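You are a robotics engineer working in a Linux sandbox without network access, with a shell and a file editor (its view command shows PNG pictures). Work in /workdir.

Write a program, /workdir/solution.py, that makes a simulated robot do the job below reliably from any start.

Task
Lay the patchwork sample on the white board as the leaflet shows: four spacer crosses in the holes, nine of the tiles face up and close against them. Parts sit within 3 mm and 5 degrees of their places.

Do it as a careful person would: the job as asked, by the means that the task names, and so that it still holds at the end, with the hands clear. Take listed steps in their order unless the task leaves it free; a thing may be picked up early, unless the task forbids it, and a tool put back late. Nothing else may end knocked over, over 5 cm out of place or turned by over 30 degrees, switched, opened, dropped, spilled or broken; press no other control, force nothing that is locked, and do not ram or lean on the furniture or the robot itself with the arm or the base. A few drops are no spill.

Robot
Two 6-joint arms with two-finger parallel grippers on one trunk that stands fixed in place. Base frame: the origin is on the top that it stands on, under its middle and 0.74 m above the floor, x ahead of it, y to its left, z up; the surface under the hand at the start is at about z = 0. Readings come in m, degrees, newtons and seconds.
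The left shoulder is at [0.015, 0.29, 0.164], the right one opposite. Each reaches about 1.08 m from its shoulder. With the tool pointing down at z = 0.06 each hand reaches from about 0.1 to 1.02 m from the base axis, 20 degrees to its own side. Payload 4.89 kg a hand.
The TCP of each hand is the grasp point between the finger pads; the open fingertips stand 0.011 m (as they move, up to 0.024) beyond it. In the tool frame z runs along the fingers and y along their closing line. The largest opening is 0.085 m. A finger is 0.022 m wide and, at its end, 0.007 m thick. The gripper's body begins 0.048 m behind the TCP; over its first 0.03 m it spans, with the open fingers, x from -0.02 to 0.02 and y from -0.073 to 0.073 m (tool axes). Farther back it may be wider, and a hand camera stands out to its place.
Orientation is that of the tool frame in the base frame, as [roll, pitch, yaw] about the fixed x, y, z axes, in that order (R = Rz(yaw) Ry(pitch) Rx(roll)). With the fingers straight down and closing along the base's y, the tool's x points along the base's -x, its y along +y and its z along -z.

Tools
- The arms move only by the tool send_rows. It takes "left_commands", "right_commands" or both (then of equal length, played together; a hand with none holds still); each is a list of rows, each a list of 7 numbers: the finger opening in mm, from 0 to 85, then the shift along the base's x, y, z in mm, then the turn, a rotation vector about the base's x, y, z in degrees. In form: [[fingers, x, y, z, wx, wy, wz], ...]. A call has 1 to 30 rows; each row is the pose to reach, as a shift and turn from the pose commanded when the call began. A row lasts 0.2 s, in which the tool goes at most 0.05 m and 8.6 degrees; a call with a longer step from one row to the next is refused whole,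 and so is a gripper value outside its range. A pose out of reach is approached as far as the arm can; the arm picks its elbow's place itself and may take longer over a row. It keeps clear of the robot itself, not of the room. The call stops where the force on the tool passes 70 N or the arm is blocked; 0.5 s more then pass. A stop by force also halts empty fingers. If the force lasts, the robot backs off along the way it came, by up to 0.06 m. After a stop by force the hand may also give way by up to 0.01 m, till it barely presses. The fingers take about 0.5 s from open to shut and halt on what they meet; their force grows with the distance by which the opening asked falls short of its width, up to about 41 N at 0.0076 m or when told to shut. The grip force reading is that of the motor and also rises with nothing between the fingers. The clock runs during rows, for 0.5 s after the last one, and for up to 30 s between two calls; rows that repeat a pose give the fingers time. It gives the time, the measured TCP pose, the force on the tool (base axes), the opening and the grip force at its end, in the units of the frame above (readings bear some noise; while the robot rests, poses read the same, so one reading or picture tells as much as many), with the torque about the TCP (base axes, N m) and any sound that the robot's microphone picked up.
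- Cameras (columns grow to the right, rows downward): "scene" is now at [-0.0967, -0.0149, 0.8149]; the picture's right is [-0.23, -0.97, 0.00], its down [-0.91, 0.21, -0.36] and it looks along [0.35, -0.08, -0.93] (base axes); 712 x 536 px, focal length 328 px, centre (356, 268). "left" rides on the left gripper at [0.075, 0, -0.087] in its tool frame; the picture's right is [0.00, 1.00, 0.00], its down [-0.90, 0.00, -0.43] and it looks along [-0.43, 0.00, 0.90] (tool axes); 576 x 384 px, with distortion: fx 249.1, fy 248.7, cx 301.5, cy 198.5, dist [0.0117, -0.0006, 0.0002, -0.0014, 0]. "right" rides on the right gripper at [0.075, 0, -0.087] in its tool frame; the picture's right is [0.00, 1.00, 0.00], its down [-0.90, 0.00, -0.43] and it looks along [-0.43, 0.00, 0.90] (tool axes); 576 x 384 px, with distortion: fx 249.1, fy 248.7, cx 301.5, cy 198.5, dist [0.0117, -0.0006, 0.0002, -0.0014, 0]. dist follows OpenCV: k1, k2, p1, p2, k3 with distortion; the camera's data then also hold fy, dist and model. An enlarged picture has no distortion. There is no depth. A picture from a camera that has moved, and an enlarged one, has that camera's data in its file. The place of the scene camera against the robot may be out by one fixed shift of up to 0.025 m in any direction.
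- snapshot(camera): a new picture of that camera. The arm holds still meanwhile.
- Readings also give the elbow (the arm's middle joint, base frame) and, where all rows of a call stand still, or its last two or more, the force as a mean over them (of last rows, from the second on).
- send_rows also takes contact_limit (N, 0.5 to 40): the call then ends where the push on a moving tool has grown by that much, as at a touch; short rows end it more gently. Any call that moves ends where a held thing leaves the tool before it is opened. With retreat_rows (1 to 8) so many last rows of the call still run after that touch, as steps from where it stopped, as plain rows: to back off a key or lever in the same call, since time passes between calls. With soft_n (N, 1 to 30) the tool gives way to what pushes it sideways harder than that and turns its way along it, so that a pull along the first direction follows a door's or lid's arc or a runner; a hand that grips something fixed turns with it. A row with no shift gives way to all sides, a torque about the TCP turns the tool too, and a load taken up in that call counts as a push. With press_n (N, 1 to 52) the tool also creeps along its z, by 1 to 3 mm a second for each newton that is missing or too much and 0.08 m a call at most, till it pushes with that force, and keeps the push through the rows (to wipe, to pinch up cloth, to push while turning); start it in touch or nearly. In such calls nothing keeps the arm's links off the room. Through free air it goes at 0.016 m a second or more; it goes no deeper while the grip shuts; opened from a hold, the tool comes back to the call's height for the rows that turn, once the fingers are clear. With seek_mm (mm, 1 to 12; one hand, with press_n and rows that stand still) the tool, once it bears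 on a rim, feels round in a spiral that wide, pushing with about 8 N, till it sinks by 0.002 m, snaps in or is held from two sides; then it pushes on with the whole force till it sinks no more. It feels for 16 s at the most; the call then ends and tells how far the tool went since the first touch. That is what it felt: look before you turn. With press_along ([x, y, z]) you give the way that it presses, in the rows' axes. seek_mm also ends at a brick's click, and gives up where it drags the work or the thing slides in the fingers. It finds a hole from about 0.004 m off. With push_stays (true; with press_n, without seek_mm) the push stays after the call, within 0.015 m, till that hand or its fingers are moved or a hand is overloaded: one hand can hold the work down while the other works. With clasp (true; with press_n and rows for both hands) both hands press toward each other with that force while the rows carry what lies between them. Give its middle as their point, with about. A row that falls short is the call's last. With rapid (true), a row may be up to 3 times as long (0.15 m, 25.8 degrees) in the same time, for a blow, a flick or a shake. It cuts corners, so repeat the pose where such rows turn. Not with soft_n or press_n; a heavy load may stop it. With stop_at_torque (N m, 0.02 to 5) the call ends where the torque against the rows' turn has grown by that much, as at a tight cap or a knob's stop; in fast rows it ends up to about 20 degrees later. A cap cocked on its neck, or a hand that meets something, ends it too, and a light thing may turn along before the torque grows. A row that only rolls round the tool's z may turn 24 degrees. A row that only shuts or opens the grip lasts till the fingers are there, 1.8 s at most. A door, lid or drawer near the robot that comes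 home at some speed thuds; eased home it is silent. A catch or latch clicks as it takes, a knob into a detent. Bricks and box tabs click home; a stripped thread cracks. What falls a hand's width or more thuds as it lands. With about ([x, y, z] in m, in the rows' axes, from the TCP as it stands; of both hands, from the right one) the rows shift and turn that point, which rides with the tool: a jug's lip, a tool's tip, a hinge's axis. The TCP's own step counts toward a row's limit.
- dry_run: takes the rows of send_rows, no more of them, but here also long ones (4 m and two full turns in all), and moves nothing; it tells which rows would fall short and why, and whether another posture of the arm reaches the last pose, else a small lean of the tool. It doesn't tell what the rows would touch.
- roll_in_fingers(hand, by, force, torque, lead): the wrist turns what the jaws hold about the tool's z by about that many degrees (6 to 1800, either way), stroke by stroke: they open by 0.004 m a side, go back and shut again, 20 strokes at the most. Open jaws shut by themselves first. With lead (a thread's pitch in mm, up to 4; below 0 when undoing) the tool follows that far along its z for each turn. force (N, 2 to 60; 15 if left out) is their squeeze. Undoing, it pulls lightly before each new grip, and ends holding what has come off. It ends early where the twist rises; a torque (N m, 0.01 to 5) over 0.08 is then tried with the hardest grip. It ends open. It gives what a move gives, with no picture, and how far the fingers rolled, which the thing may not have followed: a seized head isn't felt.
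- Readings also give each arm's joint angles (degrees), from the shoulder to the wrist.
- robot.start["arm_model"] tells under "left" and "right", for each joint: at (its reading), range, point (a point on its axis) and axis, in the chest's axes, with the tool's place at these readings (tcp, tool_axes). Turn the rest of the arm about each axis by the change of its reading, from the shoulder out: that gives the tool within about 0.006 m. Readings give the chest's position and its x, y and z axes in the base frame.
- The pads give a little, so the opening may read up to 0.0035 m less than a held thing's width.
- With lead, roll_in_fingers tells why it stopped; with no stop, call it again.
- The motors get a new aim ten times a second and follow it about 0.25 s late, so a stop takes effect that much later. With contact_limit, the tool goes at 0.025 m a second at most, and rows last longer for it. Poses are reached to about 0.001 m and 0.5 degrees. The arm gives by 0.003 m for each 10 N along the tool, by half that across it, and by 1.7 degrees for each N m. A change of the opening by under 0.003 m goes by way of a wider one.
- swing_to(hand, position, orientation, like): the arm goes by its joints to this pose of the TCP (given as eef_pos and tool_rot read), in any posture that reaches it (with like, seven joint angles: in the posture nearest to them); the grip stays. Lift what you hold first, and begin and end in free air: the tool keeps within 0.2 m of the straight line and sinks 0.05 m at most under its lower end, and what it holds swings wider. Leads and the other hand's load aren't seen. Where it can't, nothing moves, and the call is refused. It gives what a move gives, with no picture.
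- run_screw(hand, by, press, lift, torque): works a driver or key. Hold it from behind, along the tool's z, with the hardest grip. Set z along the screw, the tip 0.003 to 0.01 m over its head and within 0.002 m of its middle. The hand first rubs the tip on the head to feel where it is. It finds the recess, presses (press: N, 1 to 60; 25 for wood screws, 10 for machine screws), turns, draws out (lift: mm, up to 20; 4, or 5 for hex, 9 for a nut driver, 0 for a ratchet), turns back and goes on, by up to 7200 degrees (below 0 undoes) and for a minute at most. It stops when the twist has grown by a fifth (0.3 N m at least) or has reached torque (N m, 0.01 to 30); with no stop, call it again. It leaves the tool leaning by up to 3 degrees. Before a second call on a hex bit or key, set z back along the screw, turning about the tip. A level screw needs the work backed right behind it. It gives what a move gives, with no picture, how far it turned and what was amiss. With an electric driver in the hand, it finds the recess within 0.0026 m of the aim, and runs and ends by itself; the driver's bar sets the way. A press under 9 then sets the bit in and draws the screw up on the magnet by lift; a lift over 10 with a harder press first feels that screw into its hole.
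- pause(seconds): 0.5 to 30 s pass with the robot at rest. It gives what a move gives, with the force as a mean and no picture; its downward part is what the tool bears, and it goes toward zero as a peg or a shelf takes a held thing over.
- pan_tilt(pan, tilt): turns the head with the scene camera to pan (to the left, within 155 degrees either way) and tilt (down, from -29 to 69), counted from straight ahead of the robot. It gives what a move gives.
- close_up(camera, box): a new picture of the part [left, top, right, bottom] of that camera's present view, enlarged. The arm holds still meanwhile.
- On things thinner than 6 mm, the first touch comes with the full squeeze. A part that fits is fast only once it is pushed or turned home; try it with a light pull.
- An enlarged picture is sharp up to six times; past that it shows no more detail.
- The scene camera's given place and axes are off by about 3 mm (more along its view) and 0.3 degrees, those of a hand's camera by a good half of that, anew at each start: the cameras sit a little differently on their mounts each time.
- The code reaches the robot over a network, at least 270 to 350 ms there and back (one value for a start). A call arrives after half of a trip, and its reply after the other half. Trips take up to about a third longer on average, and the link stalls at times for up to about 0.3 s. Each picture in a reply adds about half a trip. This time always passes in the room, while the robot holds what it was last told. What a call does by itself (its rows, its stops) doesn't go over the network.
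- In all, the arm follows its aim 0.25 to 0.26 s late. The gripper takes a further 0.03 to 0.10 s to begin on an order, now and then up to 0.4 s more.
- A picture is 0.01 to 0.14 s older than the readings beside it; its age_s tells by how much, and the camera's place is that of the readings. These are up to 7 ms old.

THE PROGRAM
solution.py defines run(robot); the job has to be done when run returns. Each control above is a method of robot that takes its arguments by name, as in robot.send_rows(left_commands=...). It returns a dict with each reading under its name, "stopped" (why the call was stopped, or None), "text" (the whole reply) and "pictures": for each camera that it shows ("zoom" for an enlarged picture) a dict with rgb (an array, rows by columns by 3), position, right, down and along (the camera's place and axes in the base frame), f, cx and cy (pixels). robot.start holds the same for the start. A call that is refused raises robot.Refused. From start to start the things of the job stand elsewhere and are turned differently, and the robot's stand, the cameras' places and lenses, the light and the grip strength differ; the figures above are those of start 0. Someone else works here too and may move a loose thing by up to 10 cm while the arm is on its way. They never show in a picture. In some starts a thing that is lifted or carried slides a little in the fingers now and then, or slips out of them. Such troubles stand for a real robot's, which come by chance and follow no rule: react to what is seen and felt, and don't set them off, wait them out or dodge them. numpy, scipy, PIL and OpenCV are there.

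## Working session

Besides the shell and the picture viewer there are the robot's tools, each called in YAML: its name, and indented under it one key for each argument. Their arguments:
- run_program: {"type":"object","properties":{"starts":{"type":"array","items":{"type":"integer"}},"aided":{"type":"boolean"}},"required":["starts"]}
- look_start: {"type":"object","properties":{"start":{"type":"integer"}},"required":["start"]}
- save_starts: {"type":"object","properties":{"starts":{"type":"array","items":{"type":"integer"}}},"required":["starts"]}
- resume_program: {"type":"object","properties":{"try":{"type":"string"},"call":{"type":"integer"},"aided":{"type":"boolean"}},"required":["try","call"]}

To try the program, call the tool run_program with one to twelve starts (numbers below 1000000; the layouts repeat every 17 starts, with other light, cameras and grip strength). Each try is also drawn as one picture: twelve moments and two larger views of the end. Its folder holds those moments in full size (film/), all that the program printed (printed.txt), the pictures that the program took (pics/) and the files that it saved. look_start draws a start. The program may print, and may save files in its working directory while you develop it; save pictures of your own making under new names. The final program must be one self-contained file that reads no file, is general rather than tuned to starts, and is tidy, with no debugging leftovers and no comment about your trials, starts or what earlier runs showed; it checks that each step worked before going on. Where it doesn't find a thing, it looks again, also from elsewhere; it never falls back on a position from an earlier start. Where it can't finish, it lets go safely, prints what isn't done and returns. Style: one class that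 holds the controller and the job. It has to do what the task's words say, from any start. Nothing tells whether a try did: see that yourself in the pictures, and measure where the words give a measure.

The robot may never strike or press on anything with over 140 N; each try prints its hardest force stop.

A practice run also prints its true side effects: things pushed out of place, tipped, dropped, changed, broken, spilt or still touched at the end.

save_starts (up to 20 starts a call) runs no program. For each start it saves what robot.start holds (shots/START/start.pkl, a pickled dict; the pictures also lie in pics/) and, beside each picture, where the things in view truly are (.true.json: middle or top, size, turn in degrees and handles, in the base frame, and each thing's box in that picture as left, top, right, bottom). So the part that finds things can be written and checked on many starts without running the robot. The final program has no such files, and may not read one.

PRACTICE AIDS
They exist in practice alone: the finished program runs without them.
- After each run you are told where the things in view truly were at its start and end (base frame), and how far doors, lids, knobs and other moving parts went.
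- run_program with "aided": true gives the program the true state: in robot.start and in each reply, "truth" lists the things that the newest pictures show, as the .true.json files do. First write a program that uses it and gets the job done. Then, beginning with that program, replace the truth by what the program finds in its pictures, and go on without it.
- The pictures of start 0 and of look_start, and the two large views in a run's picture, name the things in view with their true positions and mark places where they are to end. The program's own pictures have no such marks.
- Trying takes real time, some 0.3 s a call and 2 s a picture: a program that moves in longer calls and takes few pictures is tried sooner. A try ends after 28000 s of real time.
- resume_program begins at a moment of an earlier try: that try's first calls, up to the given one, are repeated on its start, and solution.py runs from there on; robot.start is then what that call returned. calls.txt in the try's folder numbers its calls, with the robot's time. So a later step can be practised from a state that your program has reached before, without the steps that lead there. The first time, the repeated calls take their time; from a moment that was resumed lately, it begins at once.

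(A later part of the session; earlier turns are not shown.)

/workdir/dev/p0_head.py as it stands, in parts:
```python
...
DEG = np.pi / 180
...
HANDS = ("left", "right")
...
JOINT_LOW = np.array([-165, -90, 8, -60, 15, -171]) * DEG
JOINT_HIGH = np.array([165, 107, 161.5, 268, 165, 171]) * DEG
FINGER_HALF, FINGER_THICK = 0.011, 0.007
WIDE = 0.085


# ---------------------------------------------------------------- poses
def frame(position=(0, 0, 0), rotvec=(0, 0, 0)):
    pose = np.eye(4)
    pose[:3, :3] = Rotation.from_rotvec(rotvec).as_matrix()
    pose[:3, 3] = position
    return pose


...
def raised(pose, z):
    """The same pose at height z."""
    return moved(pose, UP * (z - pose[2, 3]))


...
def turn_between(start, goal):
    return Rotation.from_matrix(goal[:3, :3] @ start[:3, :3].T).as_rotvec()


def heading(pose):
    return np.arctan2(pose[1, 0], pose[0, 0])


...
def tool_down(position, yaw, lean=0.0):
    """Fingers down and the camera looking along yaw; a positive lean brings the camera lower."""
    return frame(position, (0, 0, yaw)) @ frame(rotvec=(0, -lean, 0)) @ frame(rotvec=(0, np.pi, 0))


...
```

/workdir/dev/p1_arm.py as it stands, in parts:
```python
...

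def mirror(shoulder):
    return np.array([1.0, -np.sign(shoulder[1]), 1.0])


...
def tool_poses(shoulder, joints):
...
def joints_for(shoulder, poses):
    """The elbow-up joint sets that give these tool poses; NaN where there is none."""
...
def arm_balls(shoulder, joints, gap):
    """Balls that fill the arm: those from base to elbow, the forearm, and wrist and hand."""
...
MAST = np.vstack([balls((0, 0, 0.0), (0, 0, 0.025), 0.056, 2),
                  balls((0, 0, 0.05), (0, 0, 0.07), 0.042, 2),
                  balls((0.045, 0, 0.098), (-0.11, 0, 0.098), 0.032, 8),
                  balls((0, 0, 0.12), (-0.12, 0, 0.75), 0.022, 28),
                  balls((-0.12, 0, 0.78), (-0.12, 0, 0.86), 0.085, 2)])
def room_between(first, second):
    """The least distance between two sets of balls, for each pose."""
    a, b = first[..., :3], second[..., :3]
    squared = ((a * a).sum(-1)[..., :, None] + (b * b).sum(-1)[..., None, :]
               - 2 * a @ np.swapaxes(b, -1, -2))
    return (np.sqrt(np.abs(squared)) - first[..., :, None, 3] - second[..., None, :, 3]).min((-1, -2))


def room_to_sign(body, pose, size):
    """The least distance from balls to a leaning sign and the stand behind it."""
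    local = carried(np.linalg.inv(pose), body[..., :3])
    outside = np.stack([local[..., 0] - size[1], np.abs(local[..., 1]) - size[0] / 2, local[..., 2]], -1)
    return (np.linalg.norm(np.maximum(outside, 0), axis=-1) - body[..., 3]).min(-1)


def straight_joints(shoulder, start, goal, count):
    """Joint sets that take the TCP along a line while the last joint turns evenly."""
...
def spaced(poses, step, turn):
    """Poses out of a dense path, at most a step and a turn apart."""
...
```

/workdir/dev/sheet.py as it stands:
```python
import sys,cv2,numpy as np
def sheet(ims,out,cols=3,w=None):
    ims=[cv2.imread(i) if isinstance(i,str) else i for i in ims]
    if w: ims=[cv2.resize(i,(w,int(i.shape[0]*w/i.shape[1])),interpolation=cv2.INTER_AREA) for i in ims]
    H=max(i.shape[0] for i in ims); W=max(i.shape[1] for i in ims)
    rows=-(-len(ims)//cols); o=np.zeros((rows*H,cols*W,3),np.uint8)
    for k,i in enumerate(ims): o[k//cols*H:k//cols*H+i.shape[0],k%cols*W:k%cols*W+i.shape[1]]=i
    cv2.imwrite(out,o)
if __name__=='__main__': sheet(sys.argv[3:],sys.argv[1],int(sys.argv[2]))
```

View /workdir/view/a.png

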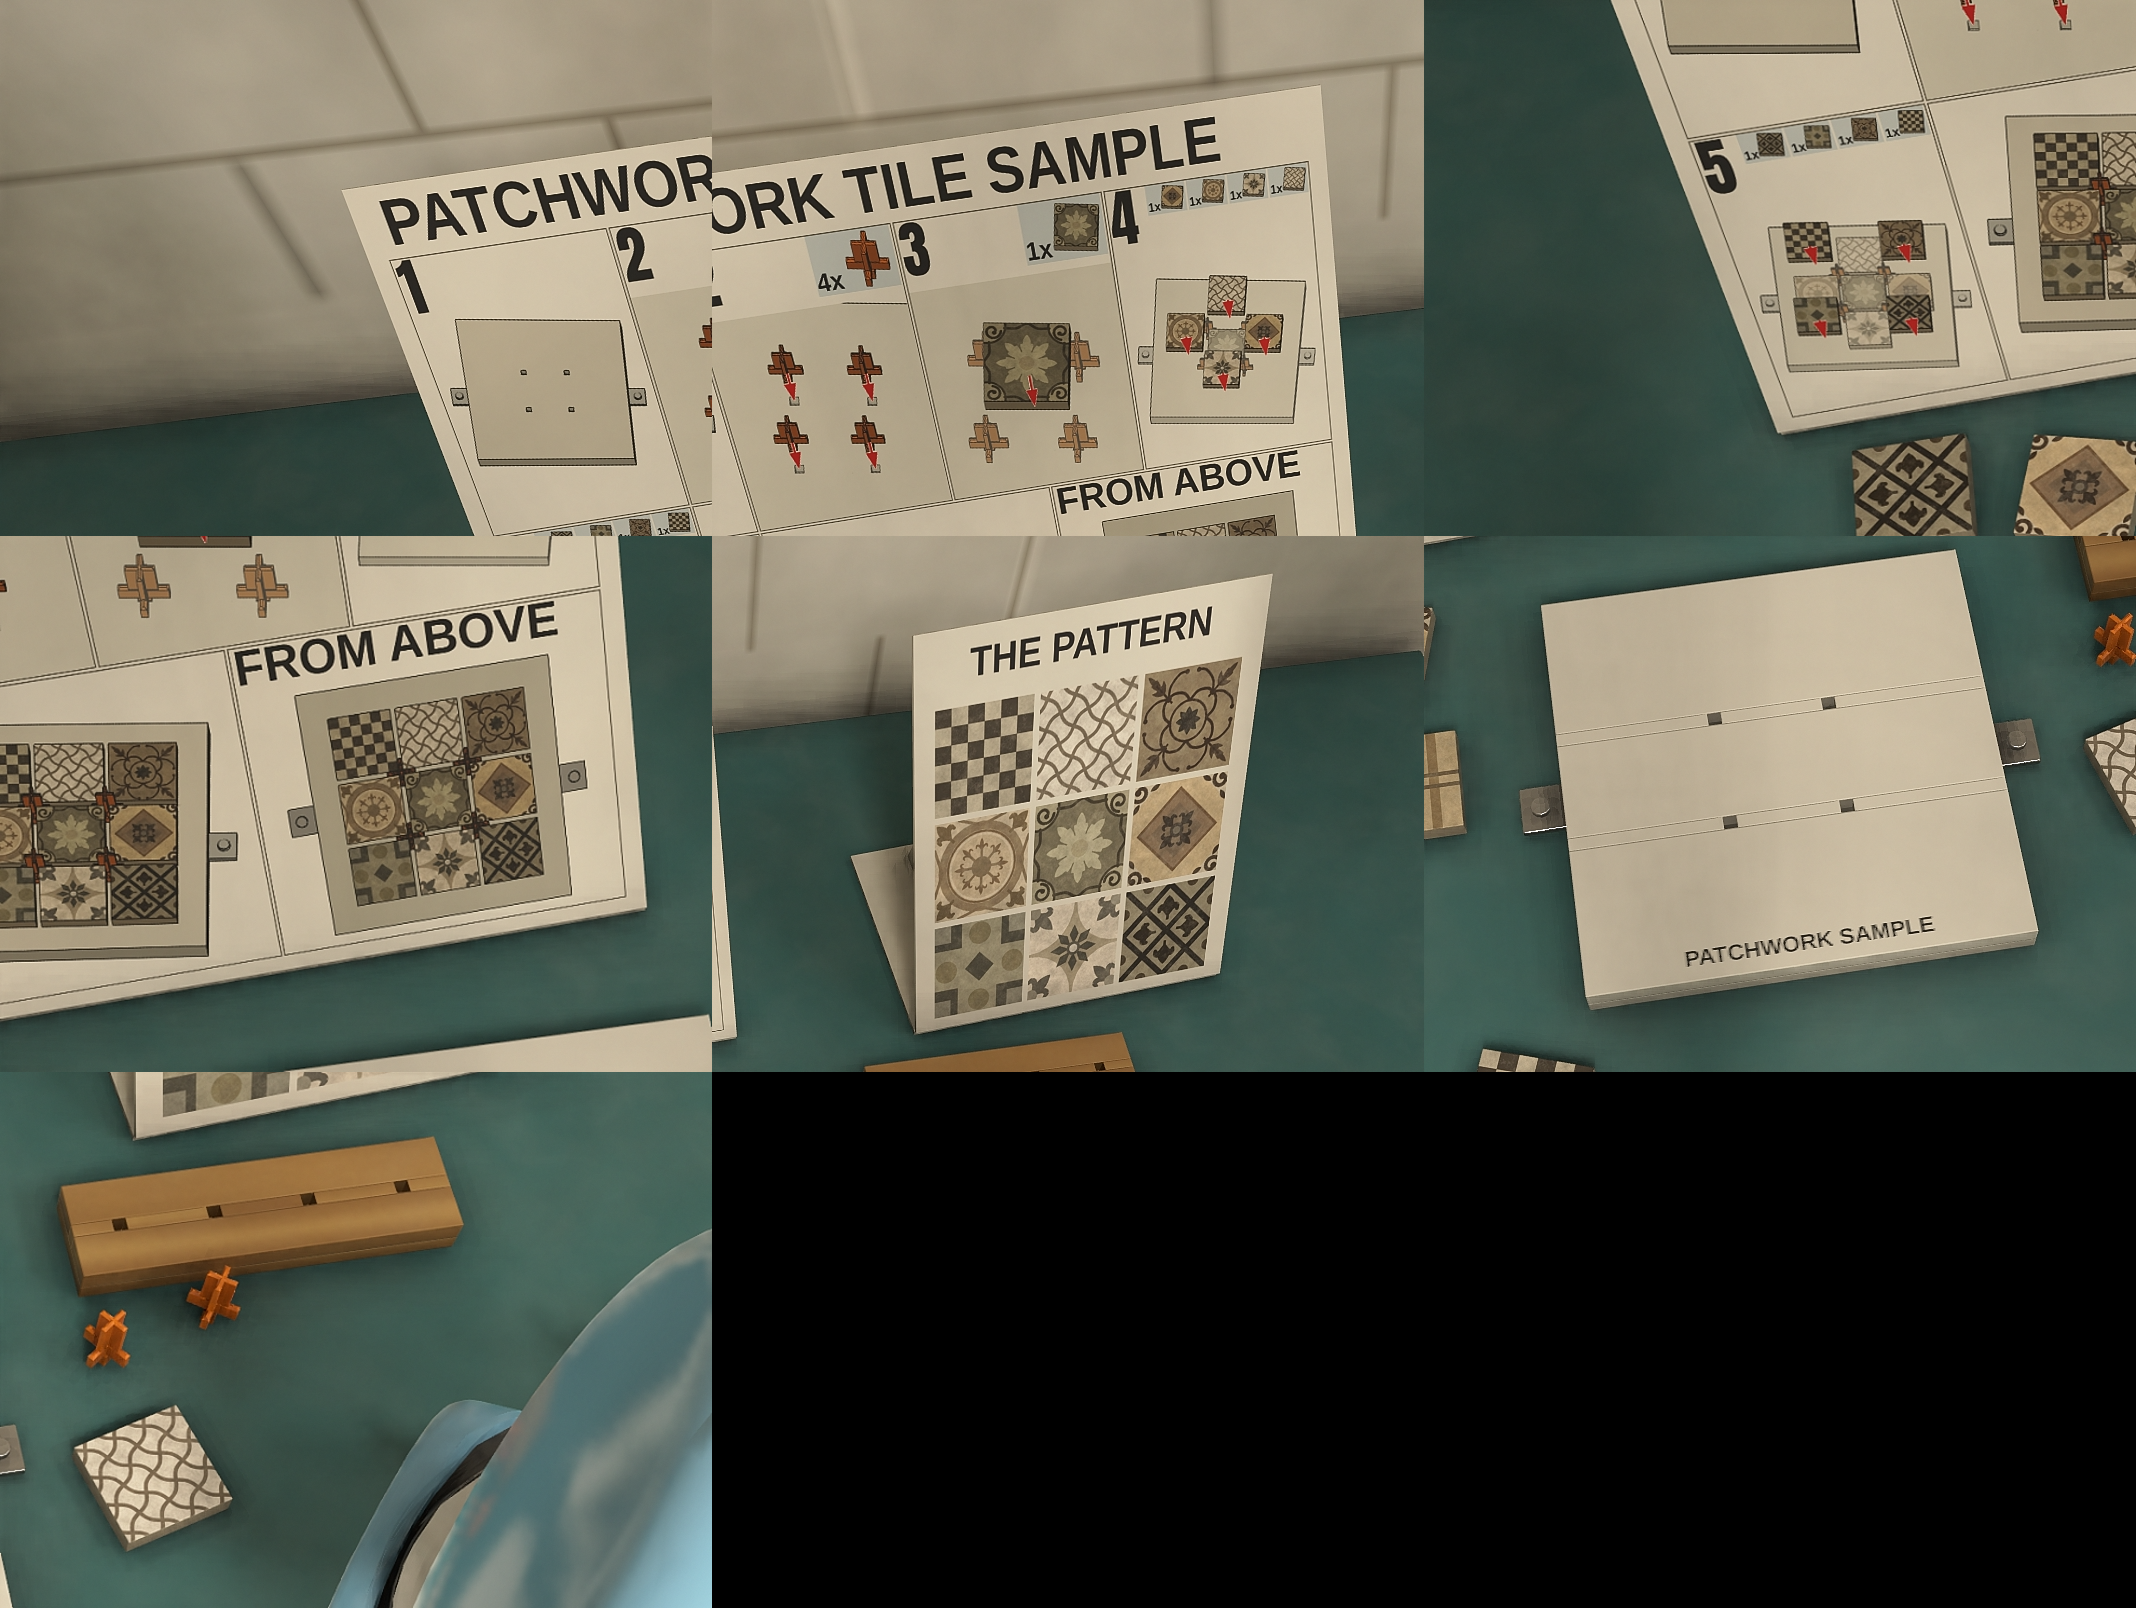

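```bash
cd /workdir; ls runs; for r in 006 007; do echo == $r; cut -c1-190 runs/${r}_start1/printed.txt | head -90; done; cat solution.py | tail -60
```

```text
002_start1
003_start1
004_start1
005_start1
006_start1
007_start1
== 006
move right [ 0.4  -0.37  0.33] err [0.1 0.1 0.1] [-0.2 -0.2  0.1] None [-0.2, 0.2, -0.3] 0.0856 [-14.4, -24.4, 0.0, 111.3, 87.2, 90.1, -14.5]
move left [0.4  0.3  0.33] err [ 0.9 -2.9  1. ] [-0.1 -0.1 -0. ] None [-1.1, -0.1, -0.4] 0.0851 [-1.9, -21.4, 0.0, 109.5, 88.1, 89.9, -1.9]
move right [ 0.3  -0.2   0.15] err [-0.3 -1.6 -2.1] [0.1 0.  0.1] None [-1.0, 0.7, 0.6] 0.0856 [17.8, -22.0, 0.0, 137.4, 115.4, 89.9, 17.8]
move right [ 0.3206 -0.05    0.082 ] err [-1.5  0.1  3.4] [-0.   0.1 -0.1] None [0.3, 0.9, -0.4] 0.0001 [37.7, 5.1, 0.0, 126.4, 131.5, 89.8, 37.7]
x.1 [0.1 0.  0.  0.  0.  0. ] [319.3 -50.1  84.4] [ 0.2 -0.2 -1. ] [ 0.1 -0.  -0. ]
x.1 [0.1 0.  0.  0.  0.  0. ] [320.5 -49.1  84.3] [ 1.2  1.  -0.1] [0. 0. 0.]
x.1 [0.1 0.  0.  0.  0.  0. ] [320.4 -49.1  84.3] [-0.1  0.   0. ] [0. 0. 0.]
x.1 [0.1 0.  0.  0.  0.  0. ] [320.5 -49.1  84.3] [0.1 0.  0. ] [0. 0. 0.]
x.1 [0.1 0.  0.  0.  0.  0. ] [320.5 -49.1  84.3] [0. 0. 0.] [0. 0. 0.]
x.1 [0.1 0.  0.  0.  0.  0. ] [321.1 -48.6  84.3] [0.6 0.5 0. ] [0. 0. 0.]
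x.1 [0.1 0.  0.  0.  0.  0. ] [321.1 -48.6  84.3] [0. 0. 0.] [0. 0. 0.]
x.1 [0.1 0.  0.  0.  0.  0. ] [321.1 -48.6  84.3] [0. 0. 0.] [0. 0. 0.]
x.45 [0.45 0.   0.   0.   0.   0.  ] [322.2 -48.6  84.4] [1.1 0.  0.1] [0. 0. 0.]
x.45 [0.45 0.   0.   0.   0.   0.  ] [322.2 -48.6  84.4] [0. 0. 0.] [0. 0. 0.]
x.45 [0.45 0.   0.   0.   0.   0.  ] [322.2 -48.6  84.4] [0. 0. 0.] [0. 0. 0.]
x.45 [0.45 0.   0.   0.   0.   0.  ] [323.2 -49.   84.5] [ 1.  -0.4  0.1] [0. 0. 0.]
x.45 [0.45 0.   0.   0.   0.   0.  ] [324.2 -49.1  84.4] [ 1.  -0.1 -0.1] [0. 0. 0.]
x.45 [0.45 0.   0.   0.   0.   0.  ] [324.1 -49.1  84.4] [-0.1  0.   0. ] [0. 0. 0.]
x.45 [0.45 0.   0.   0.   0.   0.  ] [325.1 -49.1  84.2] [ 1.   0.  -0.2] [0. 0. 0.]
x.45 [0.45 0.   0.   0.   0.   0.  ] [325.4 -48.6  84.3] [0.3 0.5 0.1] [0. 0. 0.]
x.6 [-0.6  0.   0.   0.   0.   0. ] [325.4 -48.5  84.3] [0.  0.1 0. ] [0. 0. 0.]
x.6 [-0.6  0.   0.   0.   0.   0. ] [324.6 -48.5  84.4] [-0.8  0.   0.1] [-0.  -0.1  0. ]
x.6 [-0.6  0.   0.   0.   0.   0. ] [323.6 -49.3  84.3] [-1.  -0.8 -0.1] [0. 0. 0.]
x.6 [-0.6  0.   0.   0.   0.   0. ] [323.6 -49.3  84.3] [0. 0. 0.] [ 0.   0.1 -0. ]
x.6 [-0.6  0.   0.   0.   0.   0. ] [322.5 -49.   84.3] [-1.1  0.3  0. ] [-0.  -0.1  0. ]
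x.6 [-0.6  0.   0.   0.   0.   0. ] [321.7 -48.   84.2] [-0.8  1.  -0.1] [0. 0. 0.]
x.6 [-0.6  0.   0.   0.   0.   0. ] [321.8 -48.1  84.2] [ 0.1 -0.1  0. ] [ 0.   0.1 -0. ]
x.6 [-0.6  0.   0.   0.   0.   0. ] [320.  -47.8  84. ] [-1.8  0.3 -0.2] [-0.  -0.1  0. ]
z [0 0 3 0 0 0] [320.1 -47.9  86.6] [ 0.1 -0.1  2.6] [ 0.   0.1 -0. ]
z [ 0  0 -3  0  0  0] [320.3 -47.8  84. ] [ 0.2  0.1 -2.6] [0. 0. 0.]
z [0 0 3 0 0 0] [320.  -47.7  87.6] [-0.3  0.1  3.6] [-0.  -0.1  0. ]
z [ 0  0 -3  0  0  0] [320.8 -47.8  84.9] [ 0.8 -0.1 -2.7] [ 0.   0.1 -0. ]
z [0 0 3 0 0 0] [320.6 -47.9  87.9] [-0.2 -0.1  3. ] [0. 0. 0.]
z [ 0  0 -3  0  0  0] [320.7 -47.8  84.8] [ 0.1  0.1 -3.1] [0. 0. 0.]
z [0 0 3 0 0 0] [320.6 -48.8  87. ] [-0.1 -1.   2.2] [0. 0. 0.]
z [ 0  0 -3  0  0  0] [321.6 -48.9  83.8] [ 1.  -0.1 -3.2] [0. 0. 0.]
z [0 0 3 0 0 0] [320.5 -48.7  86.8] [-1.1  0.2  3. ] [0. 0. 0.]
z [ 0  0 -3  0  0  0] [320.6 -48.7  84.2] [ 0.1  0.  -2.6] [0. 0. 0.]
zero [0 0 0 0 0 0] [320.5 -48.8  84.3] [-0.1 -0.1  0.1] [0. 0. 0.]
zero [0 0 0 0 0 0] [320.5 -48.8  84.2] [ 0.   0.  -0.1] [0. 0. 0.]
zero [0 0 0 0 0 0] [320.5 -48.8  84.2] [0. 0. 0.] [0. 0. 0.]
zero [0 0 0 0 0 0] [320.5 -48.7  84.2] [0.  0.1 0. ] [0. 0. 0.]
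zero [0 0 0 0 0 0] [320.5 -48.8  84.2] [ 0.  -0.1  0. ] [0. 0. 0.]
zero [0 0 0 0 0 0] [320.5 -48.8  84.2] [0. 0. 0.] [0. 0. 0.]
rot [0.  0.  0.  0.2 0.  0. ] [320.5 -48.8  84.2] [0. 0. 0.] [0. 0. 0.]
rot [0.  0.  0.  0.2 0.  0. ] [320.6 -48.9  84.2] [ 0.1 -0.1  0. ] [ 0.5 -0.1 -0. ]
rot [0.  0.  0.  0.2 0.  0. ] [320.5 -48.8  84.2] [-0.1  0.1  0. ] [0. 0. 0.]
rot [0.  0.  0.  0.2 0.  0. ] [320.5 -48.8  84.2] [0. 0. 0.] [0. 0. 0.]
rot [ 0.   0.   0.  -0.2  0.   0. ] [320.5 -48.8  84.2] [0. 0. 0.] [0. 0. 0.]
rot [ 0.   0.   0.  -0.2  0.   0. ] [320.5 -48.8  84.2] [0. 0. 0.] [0. 0. 0.]
rot [ 0.   0.   0.  -0.2  0.   0. ] [320.5 -48.8  84.2] [0. 0. 0.] [0. 0. 0.]
rot [ 0.   0.   0.  -0.2  0.   0. ] [320.5 -48.7  84.2] [0.  0.1 0. ] [-0.5  0.1  0. ]
about [0.3 0.  0.  0.  0.  0. ] [320.5 -48.7  84.2] [0. 0. 0.] [0. 0. 0.]
about [0.3 0.  0.  0.  0.  0. ] [320.5 -48.7  84.2] [0. 0. 0.] [0. 0. 0.]
about [0.3 0.  0.  0.  0.  0. ] [320.5 -48.7  84.2] [0. 0. 0.] [0. 0. 0.]
about [0.3 0.  0.  0.  0.  0. ] [321.7 -47.7  84. ] [ 1.2  1.  -0.2] [0. 0. 0.]
about [0.3 0.  0.  0.  0.  0. ] [322.8 -48.1  84.2] [ 1.1 -0.4  0.2] [0. 0. 0.]
about [0.3 0.  0.  0.  0.  0. ] [322.8 -48.   84.2] [0.  0.1 0. ] [0. 0. 0.]
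about [0.3 0.  0.  0.  0.  0. ] [322.8 -48.   84.2] [0. 0. 0.] [0. 0. 0.]
about [0.3 0.  0.  0.  0.  0. ] [322.8 -48.   84.2] [0. 0. 0.] [0. 0. 0.]
cl [-0.3  0.   0.   0.   0.   0. ] [322.8 -48.   84.2] [0. 0. 0.] [0. 0. 0.]
cl [-0.3  0.   0.   0.   0.   0. ] [322.8 -48.   84.2] [0. 0. 0.] [0. 0. 0.]
cl [-0.3  0.   0.   0.   0.   0. ] [322.8 -48.   84.2] [0. 0. 0.] [0. 0. 0.]
cl [-0.3  0.   0.   0.   0.   0. ] [322.8 -48.   84.2] [0. 0. 0.] [0. 0. 0.]
cl [-0.3  0.   0.   0.   0.   0. ] [321.7 -47.6  84.1] [-1.1  0.4 -0.1] [ 0.  -0.1  0. ]
cl [-0.3  0.   0.   0.   0.   0. ] [321.8 -47.7  84.1] [ 0.1 -0.1  0. ] [-0.   0.1 -0. ]
cl [-0.3  0.   0.   0.   0.   0. ] [320.8 -48.6  84.1] [-1.  -0.9  0. ] [ 0.  -0.1  0. ]
cl [-0.3  0.   0.   0.   0.   0. ] [321.  -48.5  84. ] [ 0.2  0.1 -0.1] [-0.   0.1 -0. ]
soft [0.3 0.  0.  0.  0.  0. ] [321.  -48.5  84. ] [0. 0. 0.] [0. 0. 0.]
soft [0.3 0.  0.  0.  0.  0. ] [321.  -48.5  84. ] [0. 0. 0.] [0. 0. 0.]
soft [0.3 0.  0.  0.  0.  0. ] [321.  -48.5  84. ] [0. 0. 0.] [0. 0. 0.]
soft [0.3 0.  0.  0.  0.  0. ] [322.2 -48.6  83.9] [ 1.2 -0.1 -0.1] [0. 0. 0.]
soft [0.3 0.  0.  0.  0.  0. ] [322.2 -48.6  83.9] [0. 0. 0.] [0. 0. 0.]
soft [0.3 0.  0.  0.  0.  0. ] [322.2 -48.6  83.9] [0. 0. 0.] [0. 0. 0.]
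soft [0.3 0.  0.  0.  0.  0. ] [322.9 -48.9  83.9] [ 0.7 -0.3  0. ] [0. 0. 0.]
soft [0.3 0.  0.  0.  0.  0. ] [322.9 -48.9  84. ] [0.  0.  0.1] [0. 0. 0.]
back [0.3 0.  0.  0.  0.  0. ] [323.3 -47.6  83.6] [ 0.4  1.3 -0.4] [0. 0. 0.]
back [0.3 0.  0.  0.  0.  0. ] [323.4 -49.   83.9] [ 0.1 -1.4  0.3] [ 0.  -0.1  0. ]
back [0.3 0.  0.  0.  0.  0. ] [323.4 -49.   83.8] [ 0.   0.  -0.1] [0. 0. 0.]
back [0.3 0.  0.  0.  0.  0. ] [323.9 -49.2  84.3] [ 0.5 -0.2  0.5] [-0.   0.1 -0. ]
back [0.3 0.  0.  0.  0.  0. ] [324.7 -48.1  85. ] [0.8 1.1 0.7] [0. 0. 0.]
back [0.3 0.  0.  0.  0.  0. ] [324.4 -48.   85. ] [-0.3  0.1  0. ] [ 0.  -0.1  0. ]
back [0.3 0.  0.  0.  0.  0. ] [325.1 -48.2  84.9] [ 0.7 -0.2 -0.1] [0. 0. 0.]
back [0.3 0.  0.  0.  0.  0. ] [325.8 -47.3  84.3] [ 0.7  0.9 -0.6] [0. 0. 0.]
rnd [ 0.82 -1.38 -2.75  0.    0.    0.  ] [325.9 -49.3  82.2] [ 0.1 -2.  -2.1] [0. 0. 0.]
rnd [-2.9   1.88  2.48  0.    0.    0.  ] [322.7 -47.1  84.3] [-3.2  2.2  2.1] [0. 0. 0.]
rnd [0.64 1.38 0.26 0.   0.   0.  ] [323.7 -45.4  84.1] [ 1.   1.7 -0.2] [-0.   0.1 -0. ]
rnd [ 2.61  1.9  -2.98  0.    0.    0.  ] [327.  -42.9  80.6] [ 3.3  2.5 -3.5] [0. 0. 0.]
rnd [ 2.14 -2.8   1.38  0.    0.    0.  ] [329.2 -46.5  82.1] [ 2.2 -3.6  1.5] [0. 0. 0.]
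rnd [-1.95  2.18  0.25  0.    0.    0.  ] [326.2 -45.1  82.8] [-3.   1.4  0.7] [ 0.  -0.1  0. ]
== 007
move right [ 0.4  -0.37  0.33] err [0.1 0.1 0.1] [-0.2 -0.2  0.1] None [-0.2, 0.2, -0.3] 0.0856 [-14.4, -24.4, 0.0, 111.3, 87.2, 90.1, -14.5]
move left [0.4  0.3  0.33] err [ 0.9 -2.9  1. ] [-0.1 -0.1 -0. ] None [-1.1, -0.1, -0.4] 0.0851 [-1.9, -21.4, 0.0, 109.5, 88.1, 89.9, -1.9]
move left [0.33 0.2  0.15] err [-1.3  1.1 -1.8] [0. 0. 0.] None [0.5, -0.2, 0.1] 0.0851 [16.5, -17.7, 0.0, 134.8, 117.1, 90.0, 16.5]
move right [ 0.36 -0.12  0.17] err [-1.  -0.9  0.1] [-0.2  0.5 -0.1] None [-0.3, 0.2, 0.1] 0.0856 [-3.8, -16.5, 0.0, 143.6, 122.2, 40.4, -95.9]
move left [0.33 0.2  0.15] err [0.6 1.2 0.4] [ 0.1 -0.  -0.3] None [-0.3, 0.1, 0.6] 0.0851 [16.4, -17.6, 0.0, 134.4, 116.7, 90.1, -73.9]
move left [0.4  0.3  0.33] err [-1.4  1.2 -0.3] [-0.2 -0.1  0.2] None [-0.3, 0.5, 0.3] 0.0851 [-2.7, -22.0, 0.0, 110.0, 88.1, 89.8, -2.6]
move right [ 0.33 -0.05  0.17] err [1.1 0.1 0.6] [ 0.2 -0.2  0.3] None [0.4, -0.2, 0.9] 0.0856 [23.0, 17.3, 0.0, 98.8, 71.3, 65.4, -157.6]
move right [ 0.3  -0.15  0.2 ] err [-0.6  0.7 -0.1] [ 0.4 -0.2 -0. ] None [-0.2, -0.3, 0.5] 0.0856 [26.6, -19.0, 0.0, 127.5, 108.9, 89.8, -63.4]
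move right [ 0.12 -0.15  0.2 ] err [10.6  1.4 -2.5] [-2.4 -0.3 -0.8] None [1.0, 0.2, -0.7] 0.0856 [-8.3, -61.4, 0.0, 144.4, 59.6, 53.3, -125.1]
move right [ 0.3  -0.2   0.15] err [-1.8  1.6  2.1] [ 0.2 -0.1  0.1] None [0.1, -0.2, 0.1] 0.0856 [18.5, -22.2, 0.0, 136.9, 114.8, 89.9, -71.6]
move right [ 0.361 -0.224  0.08 ] err [-0.2 -2.4 -1.1] [0.  0.2 0. ] None [-0.4, 0.3, 0.5] 0.0357 [10.7, -7.8, 0.0, 140.1, 132.1, 89.9, 18.7]
move right [ 0.361  -0.224   0.0425] err [ 0.4 -0.4  1.6] [-0.  -0.3  0. ] None [0.9, -0.5, -0.7] 0.0357 [11.2, -2.2, 0.0, 142.8, 140.8, 90.1, 19.2]
move right [ 0.361  -0.224   0.0425] err [-0.1  0.4 -0.8] [0.  0.2 0. ] None [0.1, 0.6, -0.7] 0.0357 [11.2, -1.7, 0.0, 142.7, 140.8, 89.9, 19.2]
time_s: 42.7
left_eef_pos: [0.3986, 0.3011, 0.3296]
left_tool_rot: [-179.8, 0.1, -179.9]
left_wrist_force: [-0.4, -1.4, 0.3]
left_mean force: [0.01, 0.03, 0.04]
left_ft_torque: [0.01, 0.03, -0.03]
left_finger_gap: 0.0851
left_grasp_force: 0.1
left_joint angles: [-2.7, -22.0, 0.0, 110.0, 88.1, 89.8, -2.6]
left_elbow: [-0.0997, 0.4082, 0.5574]
right_eef_pos: [0.3609, -0.2236, 0.0417]
right_tool_rot: [-180.0, -0.2, 172.0]
right_wrist_force: [-0.2, -0.2, -0.5]
right_mean force: [0.03, -0.03, 0.18]
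right_ft_torque: [-0.04, 0.0, -0.03]
right_finger_gap: 0.0117
right_grasp_force: 24.5
right_joint angles: [11.2, -1.7, 0.0, 142.7, 140.8, 89.9, 19.2]
right_elbow: [0.0427, -0.4141, 0.5858]
right joints allow a turn about the tool's z of: [150.0, -190.0]
chest position: [0.0002, 0.0001, 0.1641]
chest axes: [[1.0, 0.0, 0.0], [0.0, 1.0, 0.0], [0.0, 0.0, 1.0]]
head pan, tilt: [-9.0, 67.6]
move right [ 0.361 -0.224  0.09 ] err [ 0.6 -1.4 -0.1] [ 0.1 -0.   0. ] None [-0.7, -0.5, 0.1] 0.0117 [10.8, -9.2, 0.0, 139.1, 130.0, 89.9, 18.9]
move right [ 0.2925 -0.0777  0.088 ] err [-0.3  0.9  1.1] [-0.1 -0.2 -0.2] None [-0.1, 0.2, 0.0] 0.0117 [37.2, -0.4, 0.0, 131.6, 131.3, 90.2, -7.6]
move right [ 0.2925 -0.0777  0.064 ] err [-0.1 -1.1 -0.8] [-0.   0.3  0.3] None [0.2, 0.3, -0.6] 0.0117 [36.7, 2.7, 0.0, 133.6, 136.0, 89.8, -8.5]
move right [ 0.2925 -0.0777  0.064 ] err [-0.3  0.1  0.1] [-0.1 -0.2 -0.2] None [-0.1, -0.5, 0.1] 0.0117 [37.0, 2.6, 0.0, 133.5, 136.3, 90.2, -7.7]
press [0.2923, -0.078, 0.0629] [-0.3, 0.0, 0.1] None 51.9
time_s: 51.9
left_eef_pos: [0.3986, 0.3011, 0.3296]
left_tool_rot: [-179.8, 0.1, -179.9]
left_wrist_force: [-0.5, -0.3, -0.7]
left_mean force: [0.05, -0.01, 0.16]
left_ft_torque: [-0.01, -0.01, -0.02]
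left_finger_gap: 0.0851
left_grasp_force: 0.0
left_joint angles: [-2.7, -22.0, 0.0, 110.0, 88.1, 89.8, -2.6]
left_elbow: [-0.0997, 0.4082, 0.5574]
right_eef_pos: [0.2923, -0.078, 0.0629]
right_tool_rot: [-179.8, 0.1, -135.2]
right_wrist_force: [-0.3, 0.0, 0.1]
right_mean force: [0.03, -0.05, -0.49]
right_ft_torque: [0.0, -0.02, -0.01]
right_finger_gap: 0.0117
right_grasp_force: 25.0
right_joint angles: [37.0, 2.7, 0.0, 133.6, 136.5, 90.2, -7.7]
right_elbow: [0.0705, -0.4019, 0.5886]
right joints allow a turn about the tool's z of: [180.0, -160.0]
chest position: [0.0002, 0.0001, 0.1641]
chest axes: [[1.0, 0.0, 0.0], [0.0, 1.0, 0.0], [0.0, 0.0, 1.0]]
head pan, tilt: [-9.0, 67.6]
press [0.2922, -0.0778, 0.0615] [0.0, 0.5, 0.3] None 53.1
press [0.2923, -0.0778, 0.0605] [0.2, -0.3, -0.9] None 54.3
press [0.2924, -0.0778, 0.0587] [-0.1, 0.2, 0.1] None 55.6
press [0.2924, -0.0777, 0.0586] [-1.3, 0.1, 2.6] None 56.8
press [0.2923, -0.0779, 0.056] [0.5, -0.2, -0.1] None 58.0
time_s: 64.3
left_eef_pos: [0.3986, 0.301, 0.3296]
left_tool_rot: [-179.8, 0.1, -179.9]
left_wrist_force: [0.2, -1.1, 0.4]
left_mean force: [0.1, 0.07, 0.0]
left_ft_torque: [0.01, 0.01, 0.01]
left_finger_gap: 0.0851
left_grasp_force: 0.0
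left_joint angles: [-2.7, -22.0, 0.0, 110.0, 88.1, 89.8, -2.6]
left_elbow: [-0.0997, 0.4082, 0.5574]
right_eef_pos: [0.2924, -0.0785, 0.0511]
right_tool_rot: [179.5, 0.6, -135.2]
right_wrist_force: [-0.3, 0.8, 1.2]
right_mean force: [-0.54, -0.55, 7.03]
right_ft_torque: [0.0, 0.0, 0.0]
right_finger_gap: 0.0117
right_grasp_force: 24.8
right_joint angles: [36.5, 4.1, 0.0, 134.8, 139.5, 89.4, -8.3]
right_elbow: [0.0797, -0.397, 0.5895]
right joints allow a turn about the tool's z of: [180.0, -160.0]
the right tool went since the first touch: [0.0001, -0.0011, 0.0002]
        s.r=robot; s.last=dict(robot.start); s.gap={'left':85,'right':85}; s.log=[]
    def pose(s,h):
        return np.array(s.last[h+'_eef_pos']),Rot.from_euler('xyz',s.last[h+'_tool_rot'],degrees=True).as_matrix()
    def upd(s,r):
        s.last.update({k:v for k,v in r.items() if k!='pictures'}); return r
    def move(s,h,p=None,R=None,gap=None,step=.04,hold=1,**kw):
        p0,R0=s.pose(h)
        p=p0 if p is None else np.array(p,float); R=R0 if R is None else R
        if gap is not None: s.gap[h]=gap
        d=p-p0; w=Rot.from_matrix(R@R0.T).as_rotvec(degrees=True)
        n=int(max(1,np.ceil(np.linalg.norm(d)/step),np.ceil(np.linalg.norm(w)/8)))
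        if n+hold>30:
            s.move(h,p0+d/2,Rot.from_rotvec(w/2,degrees=True).as_matrix()@R0,step=step,hold=0,**kw)
            return s.move(h,p,R,step=step,hold=hold,**kw)
        rows=[[s.gap[h],*(d*1000*min(i,n)/n),*(w*min(i,n)/n)] for i in range(1,n+1+hold)]
        r=s.upd(s.r.send_rows(**{h+'_commands':[[float(v) for v in x] for x in rows]},**kw))
        q,Q=s.pose(h)
        print('move',h,np.round(p,4),'err',np.round((q-p)*1000,1),np.round(Rot.from_matrix(Q@R.T).as_rotvec(degrees=True),1),r['stopped'],r[h+'_wrist_force'],r[h+'_finger_gap'],r[h+'_joint angles'])
        return r
    def snap(s,cam,tag=''):
        p=s.r.snapshot(camera=cam)['pictures'][cam]; s.log.append((tag,cam,dict(s.last),p)); return p
    def zoom(s,cam,box,tag=''):
        p=s.r.close_up(camera=cam,box=[float(b) for b in box])['pictures']['zoom']; s.log.append((tag,cam,dict(s.last),p)); return p
    def zoom_at(s,h,P,k=4,tag=''):
        p,R=s.pose(h); c=R.T@(np.array(P)-p)-[.075,0,-.087]
        x=c[1]; y=c@[-.903,0,-.429]; z=c@[-.429,0,.903]
        u=301.5+249*x/z; v=198.5+249*y/z; w=288/k; hh=192/k
        u=np.clip(u,w,576-w); v=np.clip(v,hh,384-hh)
        return s.zoom(h,[u-w,v-hh,u+w,v+hh],tag)
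    def save(s): pickle.dump(s.log,open('log.pkl','wb'))
def run(robot):
    x=X(robot)
    x.move('right',[.40,-.37,.33],down()); x.move('left',[.4,.3,.33],down())
    x.move('left',[.33,.2,.15],down())
    x.move('right',[.36,-.12,.17],down(90,50)); x.snap('right','hand'); x.zoom_at('right',[.31,.2,.24],2.2,'hand')
    x.move('left',[.33,.2,.15],down(-90)); x.zoom_at('right',[.33,.15,.24],2.2,'hand')
    x.move('left',[.4,.3,.33],down())
    x.move('right',[.33,-.05,.17],down(170,50)); x.snap('right','mast')
    x.move('right',[.3,-.15,.2],down(90,0));
    x.move('right',[.12,-.15,.2],down(110,45)); x.snap('right','mast')
    x.move('right',[.3,-.2,.15],down(90))
    # diagonal grasp of an upright cross
    c=np.array([.361,-.224,0]); R=down(-143+45+90)
    x.move('right',c+[0,0,.08],R,gap=36,hold=3); x.zoom_at('right',c+[0,0,.018],3.5,'cross')
    x.move('right',c+[0,0,.0425],R,step=.005)
    x.move('right',c+[0,0,.0425],R); x.zoom_at('right',c+[0,0,.018],3.5,'pre')
    r=x.upd(robot.send_rows(right_commands=[[g,0,0,0,0,0,0] for g in (28,22,18,14,10,6,0,0,0)])); x.gap['right']=0; print(r['text'])
    x.zoom_at('right',c+[0,0,.018],3.5,'held')
    x.move('right',c+[0,0,.09],R); x.zoom_at('right',c+[0,0,.066],3.5,'held')
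    h=np.array([.3205-.028,-.0497-.028,.018])
    x.move('right',h+[0,0,.07],down(45));
    x.move('right',h+[0,0,.046],down(45));x.move('right',h+[0,0,.046],down(45)); x.zoom_at('right',h+[0,0,.018],3,'held')
    for k in range(6):
        r=x.upd(robot.send_rows(right_commands=[[0,0,0,0,0,0,0]]*2,press_n=2)); print('press',r['right_eef_pos'],r['right_wrist_force'],r['stopped'],r['time_s'])
        if k==0: print(r['text'])
    x.zoom_at('right',h+[0,0,.018],3,'held')
    r=x.upd(robot.send_rows(right_commands=[[0,0,0,0,0,0,0]]*4,press_n=8,seek_mm=3)); print(r['text'])
    x.zoom_at('right',h+[0,0,.018],3,'held')
    x.move('right',gap=30,hold=4); x.move('right',h+[0,0,.08]);x.zoom_at('right',h+[0,0,.018],3,'set')
    x.save()
```

```bash
cd /workdir; cat > dev/p3_motion.py <<'EOF'


# ---------------------------------------------------------------- the job

class Trouble(Exception):
    """A step did not work; the message tells what was seen or felt."""


class Patchwork:
    """The controller and the job."""

    def __init__(self, robot):
        self.robot = robot
        self.state = dict(robot.start)
        chest = np.array(self.state["chest position"])
        self.shoulder = {hand: chest + robot.start["arm_model"][hand]["point"][0] for hand in HANDS}
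        self.aim = {hand: self.tool(hand) for hand in HANDS}
        self.opening = {hand: WIDE for hand in HANDS}
        self.signs = []

    # ------------------------------------------------------------ moving

    def tool(self, hand):
        turn = Rotation.from_euler("xyz", self.state[hand + "_tool_rot"], degrees=True)
        return frame(self.state[hand + "_eef_pos"], turn.as_rotvec())

    def joints(self, hand):
        return np.delete(self.state[hand + "_joint angles"], 2) * DEG

    def gap(self, hand):
        return self.state[hand + "_finger_gap"]

    def rows(self, hand, poses):
        aim = self.aim[hand]
        rows = [np.r_[self.opening[hand] * 1000, (pose - aim)[:3, 3] * 1000, turn_between(aim, pose) / DEG]
                for pose in poses]
        return {hand + "_commands": np.array(rows).tolist()}

    def send(self, hand, poses, **options):
        """Plays the poses as rows; tells whether the last one was reached."""
        reply = self.robot.send_rows(**self.rows(hand, poses), **options)
        self.state.update(reply)
        tool = self.tool(hand)
        reached = (not reply["stopped"] and "press_n" not in options
                   and distance(tool, poses[-1]) < 0.005
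                   and np.linalg.norm(turn_between(tool, poses[-1])) < 2 * DEG)
        self.aim[hand] = poses[-1] if reached else tool
        return reached

    def follow(self, hand, poses, step, **options):
        """Follows a dense path that begins at the present aim."""
        poses = spaced(np.array(poses), step, 7 * DEG)
        for first in range(0, len(poses), 20):
            part = poses[first:first + 20]
            if not self.send(hand, part + part[-1:], **options):
                return False
        return True

    def line(self, hand, goal, step=0.02, **options):
        start = self.aim[hand]
        count = 2 + int(4 * max(distance(start, goal) / step, np.linalg.norm(turn_between(start, goal)) / (7 * DEG)))
        return self.follow(hand, [blend(start, goal, share) for share in np.linspace(0, 1, count)], step, **options)

    def room(self, hand, joints, partner=None):
        """For each joint set, by how much the arm has more room than it needs."""
        other = partner_of(hand)
        partner = self.joints(other) if partner is None else partner
        trunk, forearm, wrist = arm_balls(self.shoulder[hand], joints, self.opening[hand])
        moving = np.concatenate([trunk[:, 6:], forearm, wrist], 1)
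        standing = np.concatenate(arm_balls(self.shoulder[other], partner[None], WIDE), 1)
        rooms = [room_between(trunk, wrist) - 0.028,
                 room_between(forearm, wrist[:, 11:]) - 0.020,
                 room_between(moving, MAST) - 0.020,
                 room_between(moving, standing) - 0.028,
                 np.minimum(joints - JOINT_LOW, JOINT_HIGH - joints).min(1)]
        rooms += [room_to_sign(moving, pose, size) - 0.020 for pose, size in self.signs]
        return np.nan_to_num(np.min(rooms, 0), nan=-1.0)

    def route(self, hand, goal):
        """A free path of tool poses to a joint set: straight if possible, else by way of one stop."""
        shoulder, start = self.shoulder[hand], self.joints(hand)
        ends = np.array([start, goal])
        tools = tool_poses(shoulder, ends)
        needed = min(0.0, self.room(hand, ends).min()) - 0.003
        floor = tools[:, 2, 3].min() - 0.003
        places = np.array(list(itertools.product((0.2, 0.28, 0.36), np.arange(-0.42, 0.43, 0.07),
                                                 (floor + 0.01, 0.16, 0.25, 0.35, 0.45))))
        places = places[np.argsort(np.linalg.norm(places[:, None] - tools[:, :3, 3], axis=2).sum(1))]
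        stops = joints_for(shoulder, np.array([tool_down(place, 0) for place in places]))
        stops = [np.r_[stop[:5], roll] for stop in stops for roll in (ends[:, 5].mean(), *ends[:, 5])]
        stops = np.array(stops)[self.room(hand, np.array(stops)) > 0]
        for knots in itertools.chain([ends], ([start, stop, goal] for stop in stops)):
            legs = []
            for a, b in zip(knots, knots[1:]):
                for leg in (straight_joints(shoulder, a, b, 300), np.linspace(a, b, 300)):
                    if (self.room(hand, leg[::8]).min() > needed and np.abs(np.diff(leg, axis=0)).max() < 2 * DEG
                            and tool_poses(shoulder, leg)[:, 2, 3].min() > floor):
                        legs.append(leg)
                        break
                else:
                    break
            else:
                return tool_poses(shoulder, np.vstack(legs))
        raise Trouble(f"the {hand} arm finds no free way")

    def travel(self, hand, goal, step=0.04):
        """Goes to a tool pose or a joint set round whatever stands in the way."""
        if goal.ndim == 2:
            path = list(self.route(hand, joints_for(self.shoulder[hand], goal[None])[0])) + [goal]
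        else:
            path = self.route(hand, goal)
        if not self.follow(hand, path, step):
            raise Trouble(f"the {hand} arm did not get through: {self.state['stopped'] or 'it fell short'}")
EOF
python3 - <<'EOF'
s=open('/workdir/dev/p0_head.py').read()
s=s.replace('''def heading(pose):''','''def distance(first, second):
    return np.linalg.norm((first - second)[:3, 3])


def blend(start, goal, share):
    pose = frame(rotvec=turn_between(start, goal) * share) @ start
    pose[:3, 3] = (start + (goal - start) * share)[:3, 3]
    return pose


def heading(pose):''')
s=s.replace('''WIDE = 0.085
''','''WIDE = 0.085
REST = np.array([55, -22, 52, 30, 90, 0]) * DEG
''')
open('/workdir/dev/p0_head.py','w').write(s)
s=open('/workdir/dev/p1_arm.py').read()
s=s.replace('''def mirror(shoulder):''','''def partner_of(hand):
    return HANDS[1 - HANDS.index(hand)]


def mirror(shoulder):''')
open('/workdir/dev/p1_arm.py','w').write(s)
EOF
cat > dev/build.sh <<'EOF'
#!/bin/bash
# usage: build.sh [suffix files...]
cd /workdir; cat dev/p[0-9]*.py "$@" > solution.py; python3 -m py_compile solution.py && wc -l solution.py
EOF
chmod +x dev/build.sh
cat > dev/x_collect1.py <<'EOF'

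import pickle
def run(robot):
    s=Patchwork(robot); log=[]
    for h in HANDS: print(h,s.joints(h)/DEG, joints_for(s.shoulder[h],s.tool(h)[None])/DEG)
    for h in HANDS: s.line(h,raised(s.aim[h],0.40),0.04)
    for h in HANDS:
        s.travel(h,REST); print(h,s.joints(h)/DEG,s.state['time_s'])
    r=robot.pan_tilt(pan=0,tilt=69); print(r['text'][:0],list(r.get('pictures',{})))
    p=robot.snapshot(camera='scene'); log.append(('snap',p['pictures']['scene'],p.get('truth')))
    H,W=p['pictures']['scene']['rgb'].shape[:2]
    p=robot.close_up(camera='scene',box=[0,0,W,H]); log.append(('full',p['pictures']['zoom'],None))
    p=robot.close_up(camera='scene',box=[W*.15,0,W*.85,H*.7]); log.append(('mid',p['pictures']['zoom'],None))
    pickle.dump(log,open('log.pkl','wb'))
EOF
dev/build.sh dev/x_collect1.py
```

```text
377 solution.py
```

run_program:
  starts: [0,3]

```text
start 0: the program ran to its end; ended at 16 s after 8 calls; force stops 0; side effects: none; picture: runs/008_start0/film.png
truly, at the start (base frame, m): spacer cross middle [0.417, -0.238, 0.018], turned -27.0 degrees; spacer cross middle [0.45, -0.354, 0.027], turned -86.0 degrees; spacer cross middle [0.452, -0.399, 0.027], turned -86.0 degrees; spacer cross middle [0.35, -0.385, 0.018], turned 10.0 degrees; daisy tile middle [0.306, 0.268, 0.005], turned -77.0 degrees; trellis tile middle [0.281, -0.304, 0.005], turned 172.0 degrees; star tile middle [0.129, 0.28, 0.005], turned 76.0 degrees; diamond tile middle [0.42, 0.073, 0.005], turned -85.0 degrees; chequered tile middle [0.115, -0.076, 0.005], turned -140.0 degrees; petal tile middle [0.192, -0.268, 0.005], turned 136.0 degrees; lattice tile middle [0.429, 0.202, 0.005], turned 65.0 degrees; leaflet middle [0.6, 0.088, 0.133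], turned -94.0 degrees; pattern card middle [0.62, -0.301, 0.111], turned -69.0 degrees; spacer stand middle [0.451, -0.376, 0.009], turned -86.0 degrees; striped tile middle [0.34, 0.08, 0.005], turned -90.0 degrees; cube pattern tile middle [0.25, 0.17, 0.005], turned -90.0 degrees
truly, at the end (base frame, m): spacer cross middle [0.417, -0.238, 0.018], turned -27.0 degrees; spacer cross middle [0.45, -0.354, 0.027], turned -86.0 degrees; spacer cross middle [0.452, -0.399, 0.027], turned -86.0 degrees; spacer cross middle [0.35, -0.385, 0.018], turned 10.0 degrees; daisy tile middle [0.306, 0.268, 0.005], turned -77.0 degrees; trellis tile middle [0.281, -0.304, 0.005], turned 172.0 degrees; star tile middle [0.129, 0.28, 0.005], turned 76.0 degrees; wheel tile middle [0.104, -0.307, 0.005], turned -69.0 degrees; diamond tile middle [0.42, 0.073, 0.005], turned -85.0 degrees; chequered tile middle [0.115, -0.076, 0.005], turned -140.0 degrees; petal tile middle [0.192, -0.268, 0.005], turned 136.0 degrees; square pattern tile middle [0.272, -0.417, 0.005], turned -18.0 degrees; lattice tile middle [0.429, 0.202, 0.005], turned 65.0 degrees
left [19.1 10.6 88.2 98.8 90.  19.1] [[19.06576535 10.56161366 88.24272874 98.8043424  90.         19.06576535]]
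right [-6.1 14.3 85.3 99.6 90.  -6.1] [[-6.07273941 14.2824996  85.4198571  99.7023567  90.         -6.07273941]]
left [ 55.  -22.   51.8  29.9  89.9  -0.3] 8.0
right [ 54.7 -22.1  52.   30.   89.9  -0.4] 13.1
 []

start 3: the program ran to its end; ended at 15 s after 8 calls; force stops 0; side effects: none; picture: runs/008_start3/film.png
truly, at the start (base frame, m): spacer cross middle [0.487, -0.234, 0.018], turned -92.0 degrees; spacer cross middle [0.352, -0.222, 0.009], turned -126.0 degrees; spacer cross middle [0.353, -0.27, 0.009], turned -80.0 degrees; spacer cross middle [0.42, -0.328, 0.027], turned -90.0 degrees; daisy tile middle [0.369, 0.257, 0.005], turned -87.0 degrees; trellis tile middle [0.301, -0.202, 0.005], turned -74.0 degrees; star tile middle [0.274, 0.415, 0.005], turned -102.0 degrees; wheel tile middle [0.088, -0.15, 0.005], turned -69.0 degrees; diamond tile middle [0.415, 0.162, 0.005], turned 19.0 degrees; chequered tile middle [0.256, 0.184, 0.005], turned 78.0 degrees; petal tile middle [0.193, -0.16, 0.005], turned 65.0 degrees; square pattern tile middle [0.27, -0.319, 0.005], turned -104.0 degrees; lattice tile middle [0.396, 0.356, 0.005], turned -60.0 degrees; leaflet middle [0.608, 0.146, 0.133], turned -93.0 degrees; pattern card middle [0.614, -0.283, 0.111], turned -81.0 degrees; striped tile middle [0.34, 0.18, 0.005], turned -90.0 degrees
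truly, at the end (base frame, m): spacer cross middle [0.487, -0.234, 0.018], turned -92.0 degrees; spacer cross middle [0.352, -0.222, 0.009], turned -126.0 degrees; spacer cross middle [0.353, -0.27, 0.009], turned -80.0 degrees; spacer cross middle [0.42, -0.328, 0.027], turned -90.0 degrees; daisy tile middle [0.369, 0.257, 0.005], turned -87.0 degrees; trellis tile middle [0.301, -0.202, 0.005], turned -74.0 degrees; star tile middle [0.274, 0.415, 0.005], turned -102.0 degrees; wheel tile middle [0.088, -0.15, 0.005], turned -69.0 degrees; diamond tile middle [0.415, 0.162, 0.005], turned 19.0 degrees; chequered tile middle [0.256, 0.184, 0.005], turned 78.0 degrees; petal tile middle [0.193, -0.16, 0.005], turned 65.0 degrees; square pattern tile middle [0.27, -0.319, 0.005], turned -104.0 degrees; lattice tile middle [0.396, 0.356, 0.005], turned -60.0 degrees
left [-11.6 -10.4 114.4 104.   90.  -11.6] [[-11.58404296 -10.31219002 114.34255765 104.03036763  90.
  -11.58404296]]
right [15.9  6.5 86.1 92.6 90.  15.9] [[15.91720847  6.56149851 86.04345621 92.60495472 90.         15.91720847]]
left [ 54.9 -21.9  51.7  29.8  90.   -0.1] 7.7
right [ 55.1 -22.2  52.3  30.4  90.2   0.1] 12.1
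 []
```

```bash
cd /workdir; ls runs/008_start0/pics; cat runs/008_start0/pics/*3_zoom.json; echo; cat runs/008_start0/pics/*2_zoom.json; python3 dev/sheet.py view/a.png 2 runs/008_start*/pics/*zoom.png
```

```text
000_left.json
000_left.png
000_right.json
000_right.png
000_scene.json
000_scene.png
008_scene.json
008_scene.png
009_zoom.json
009_zoom.png
010_zoom.json
010_zoom.png
cat: 'runs/008_start0/pics/*3_zoom.json': No such file or directory
cat: 'runs/008_start0/pics/*2_zoom.json': No such file or directory
```

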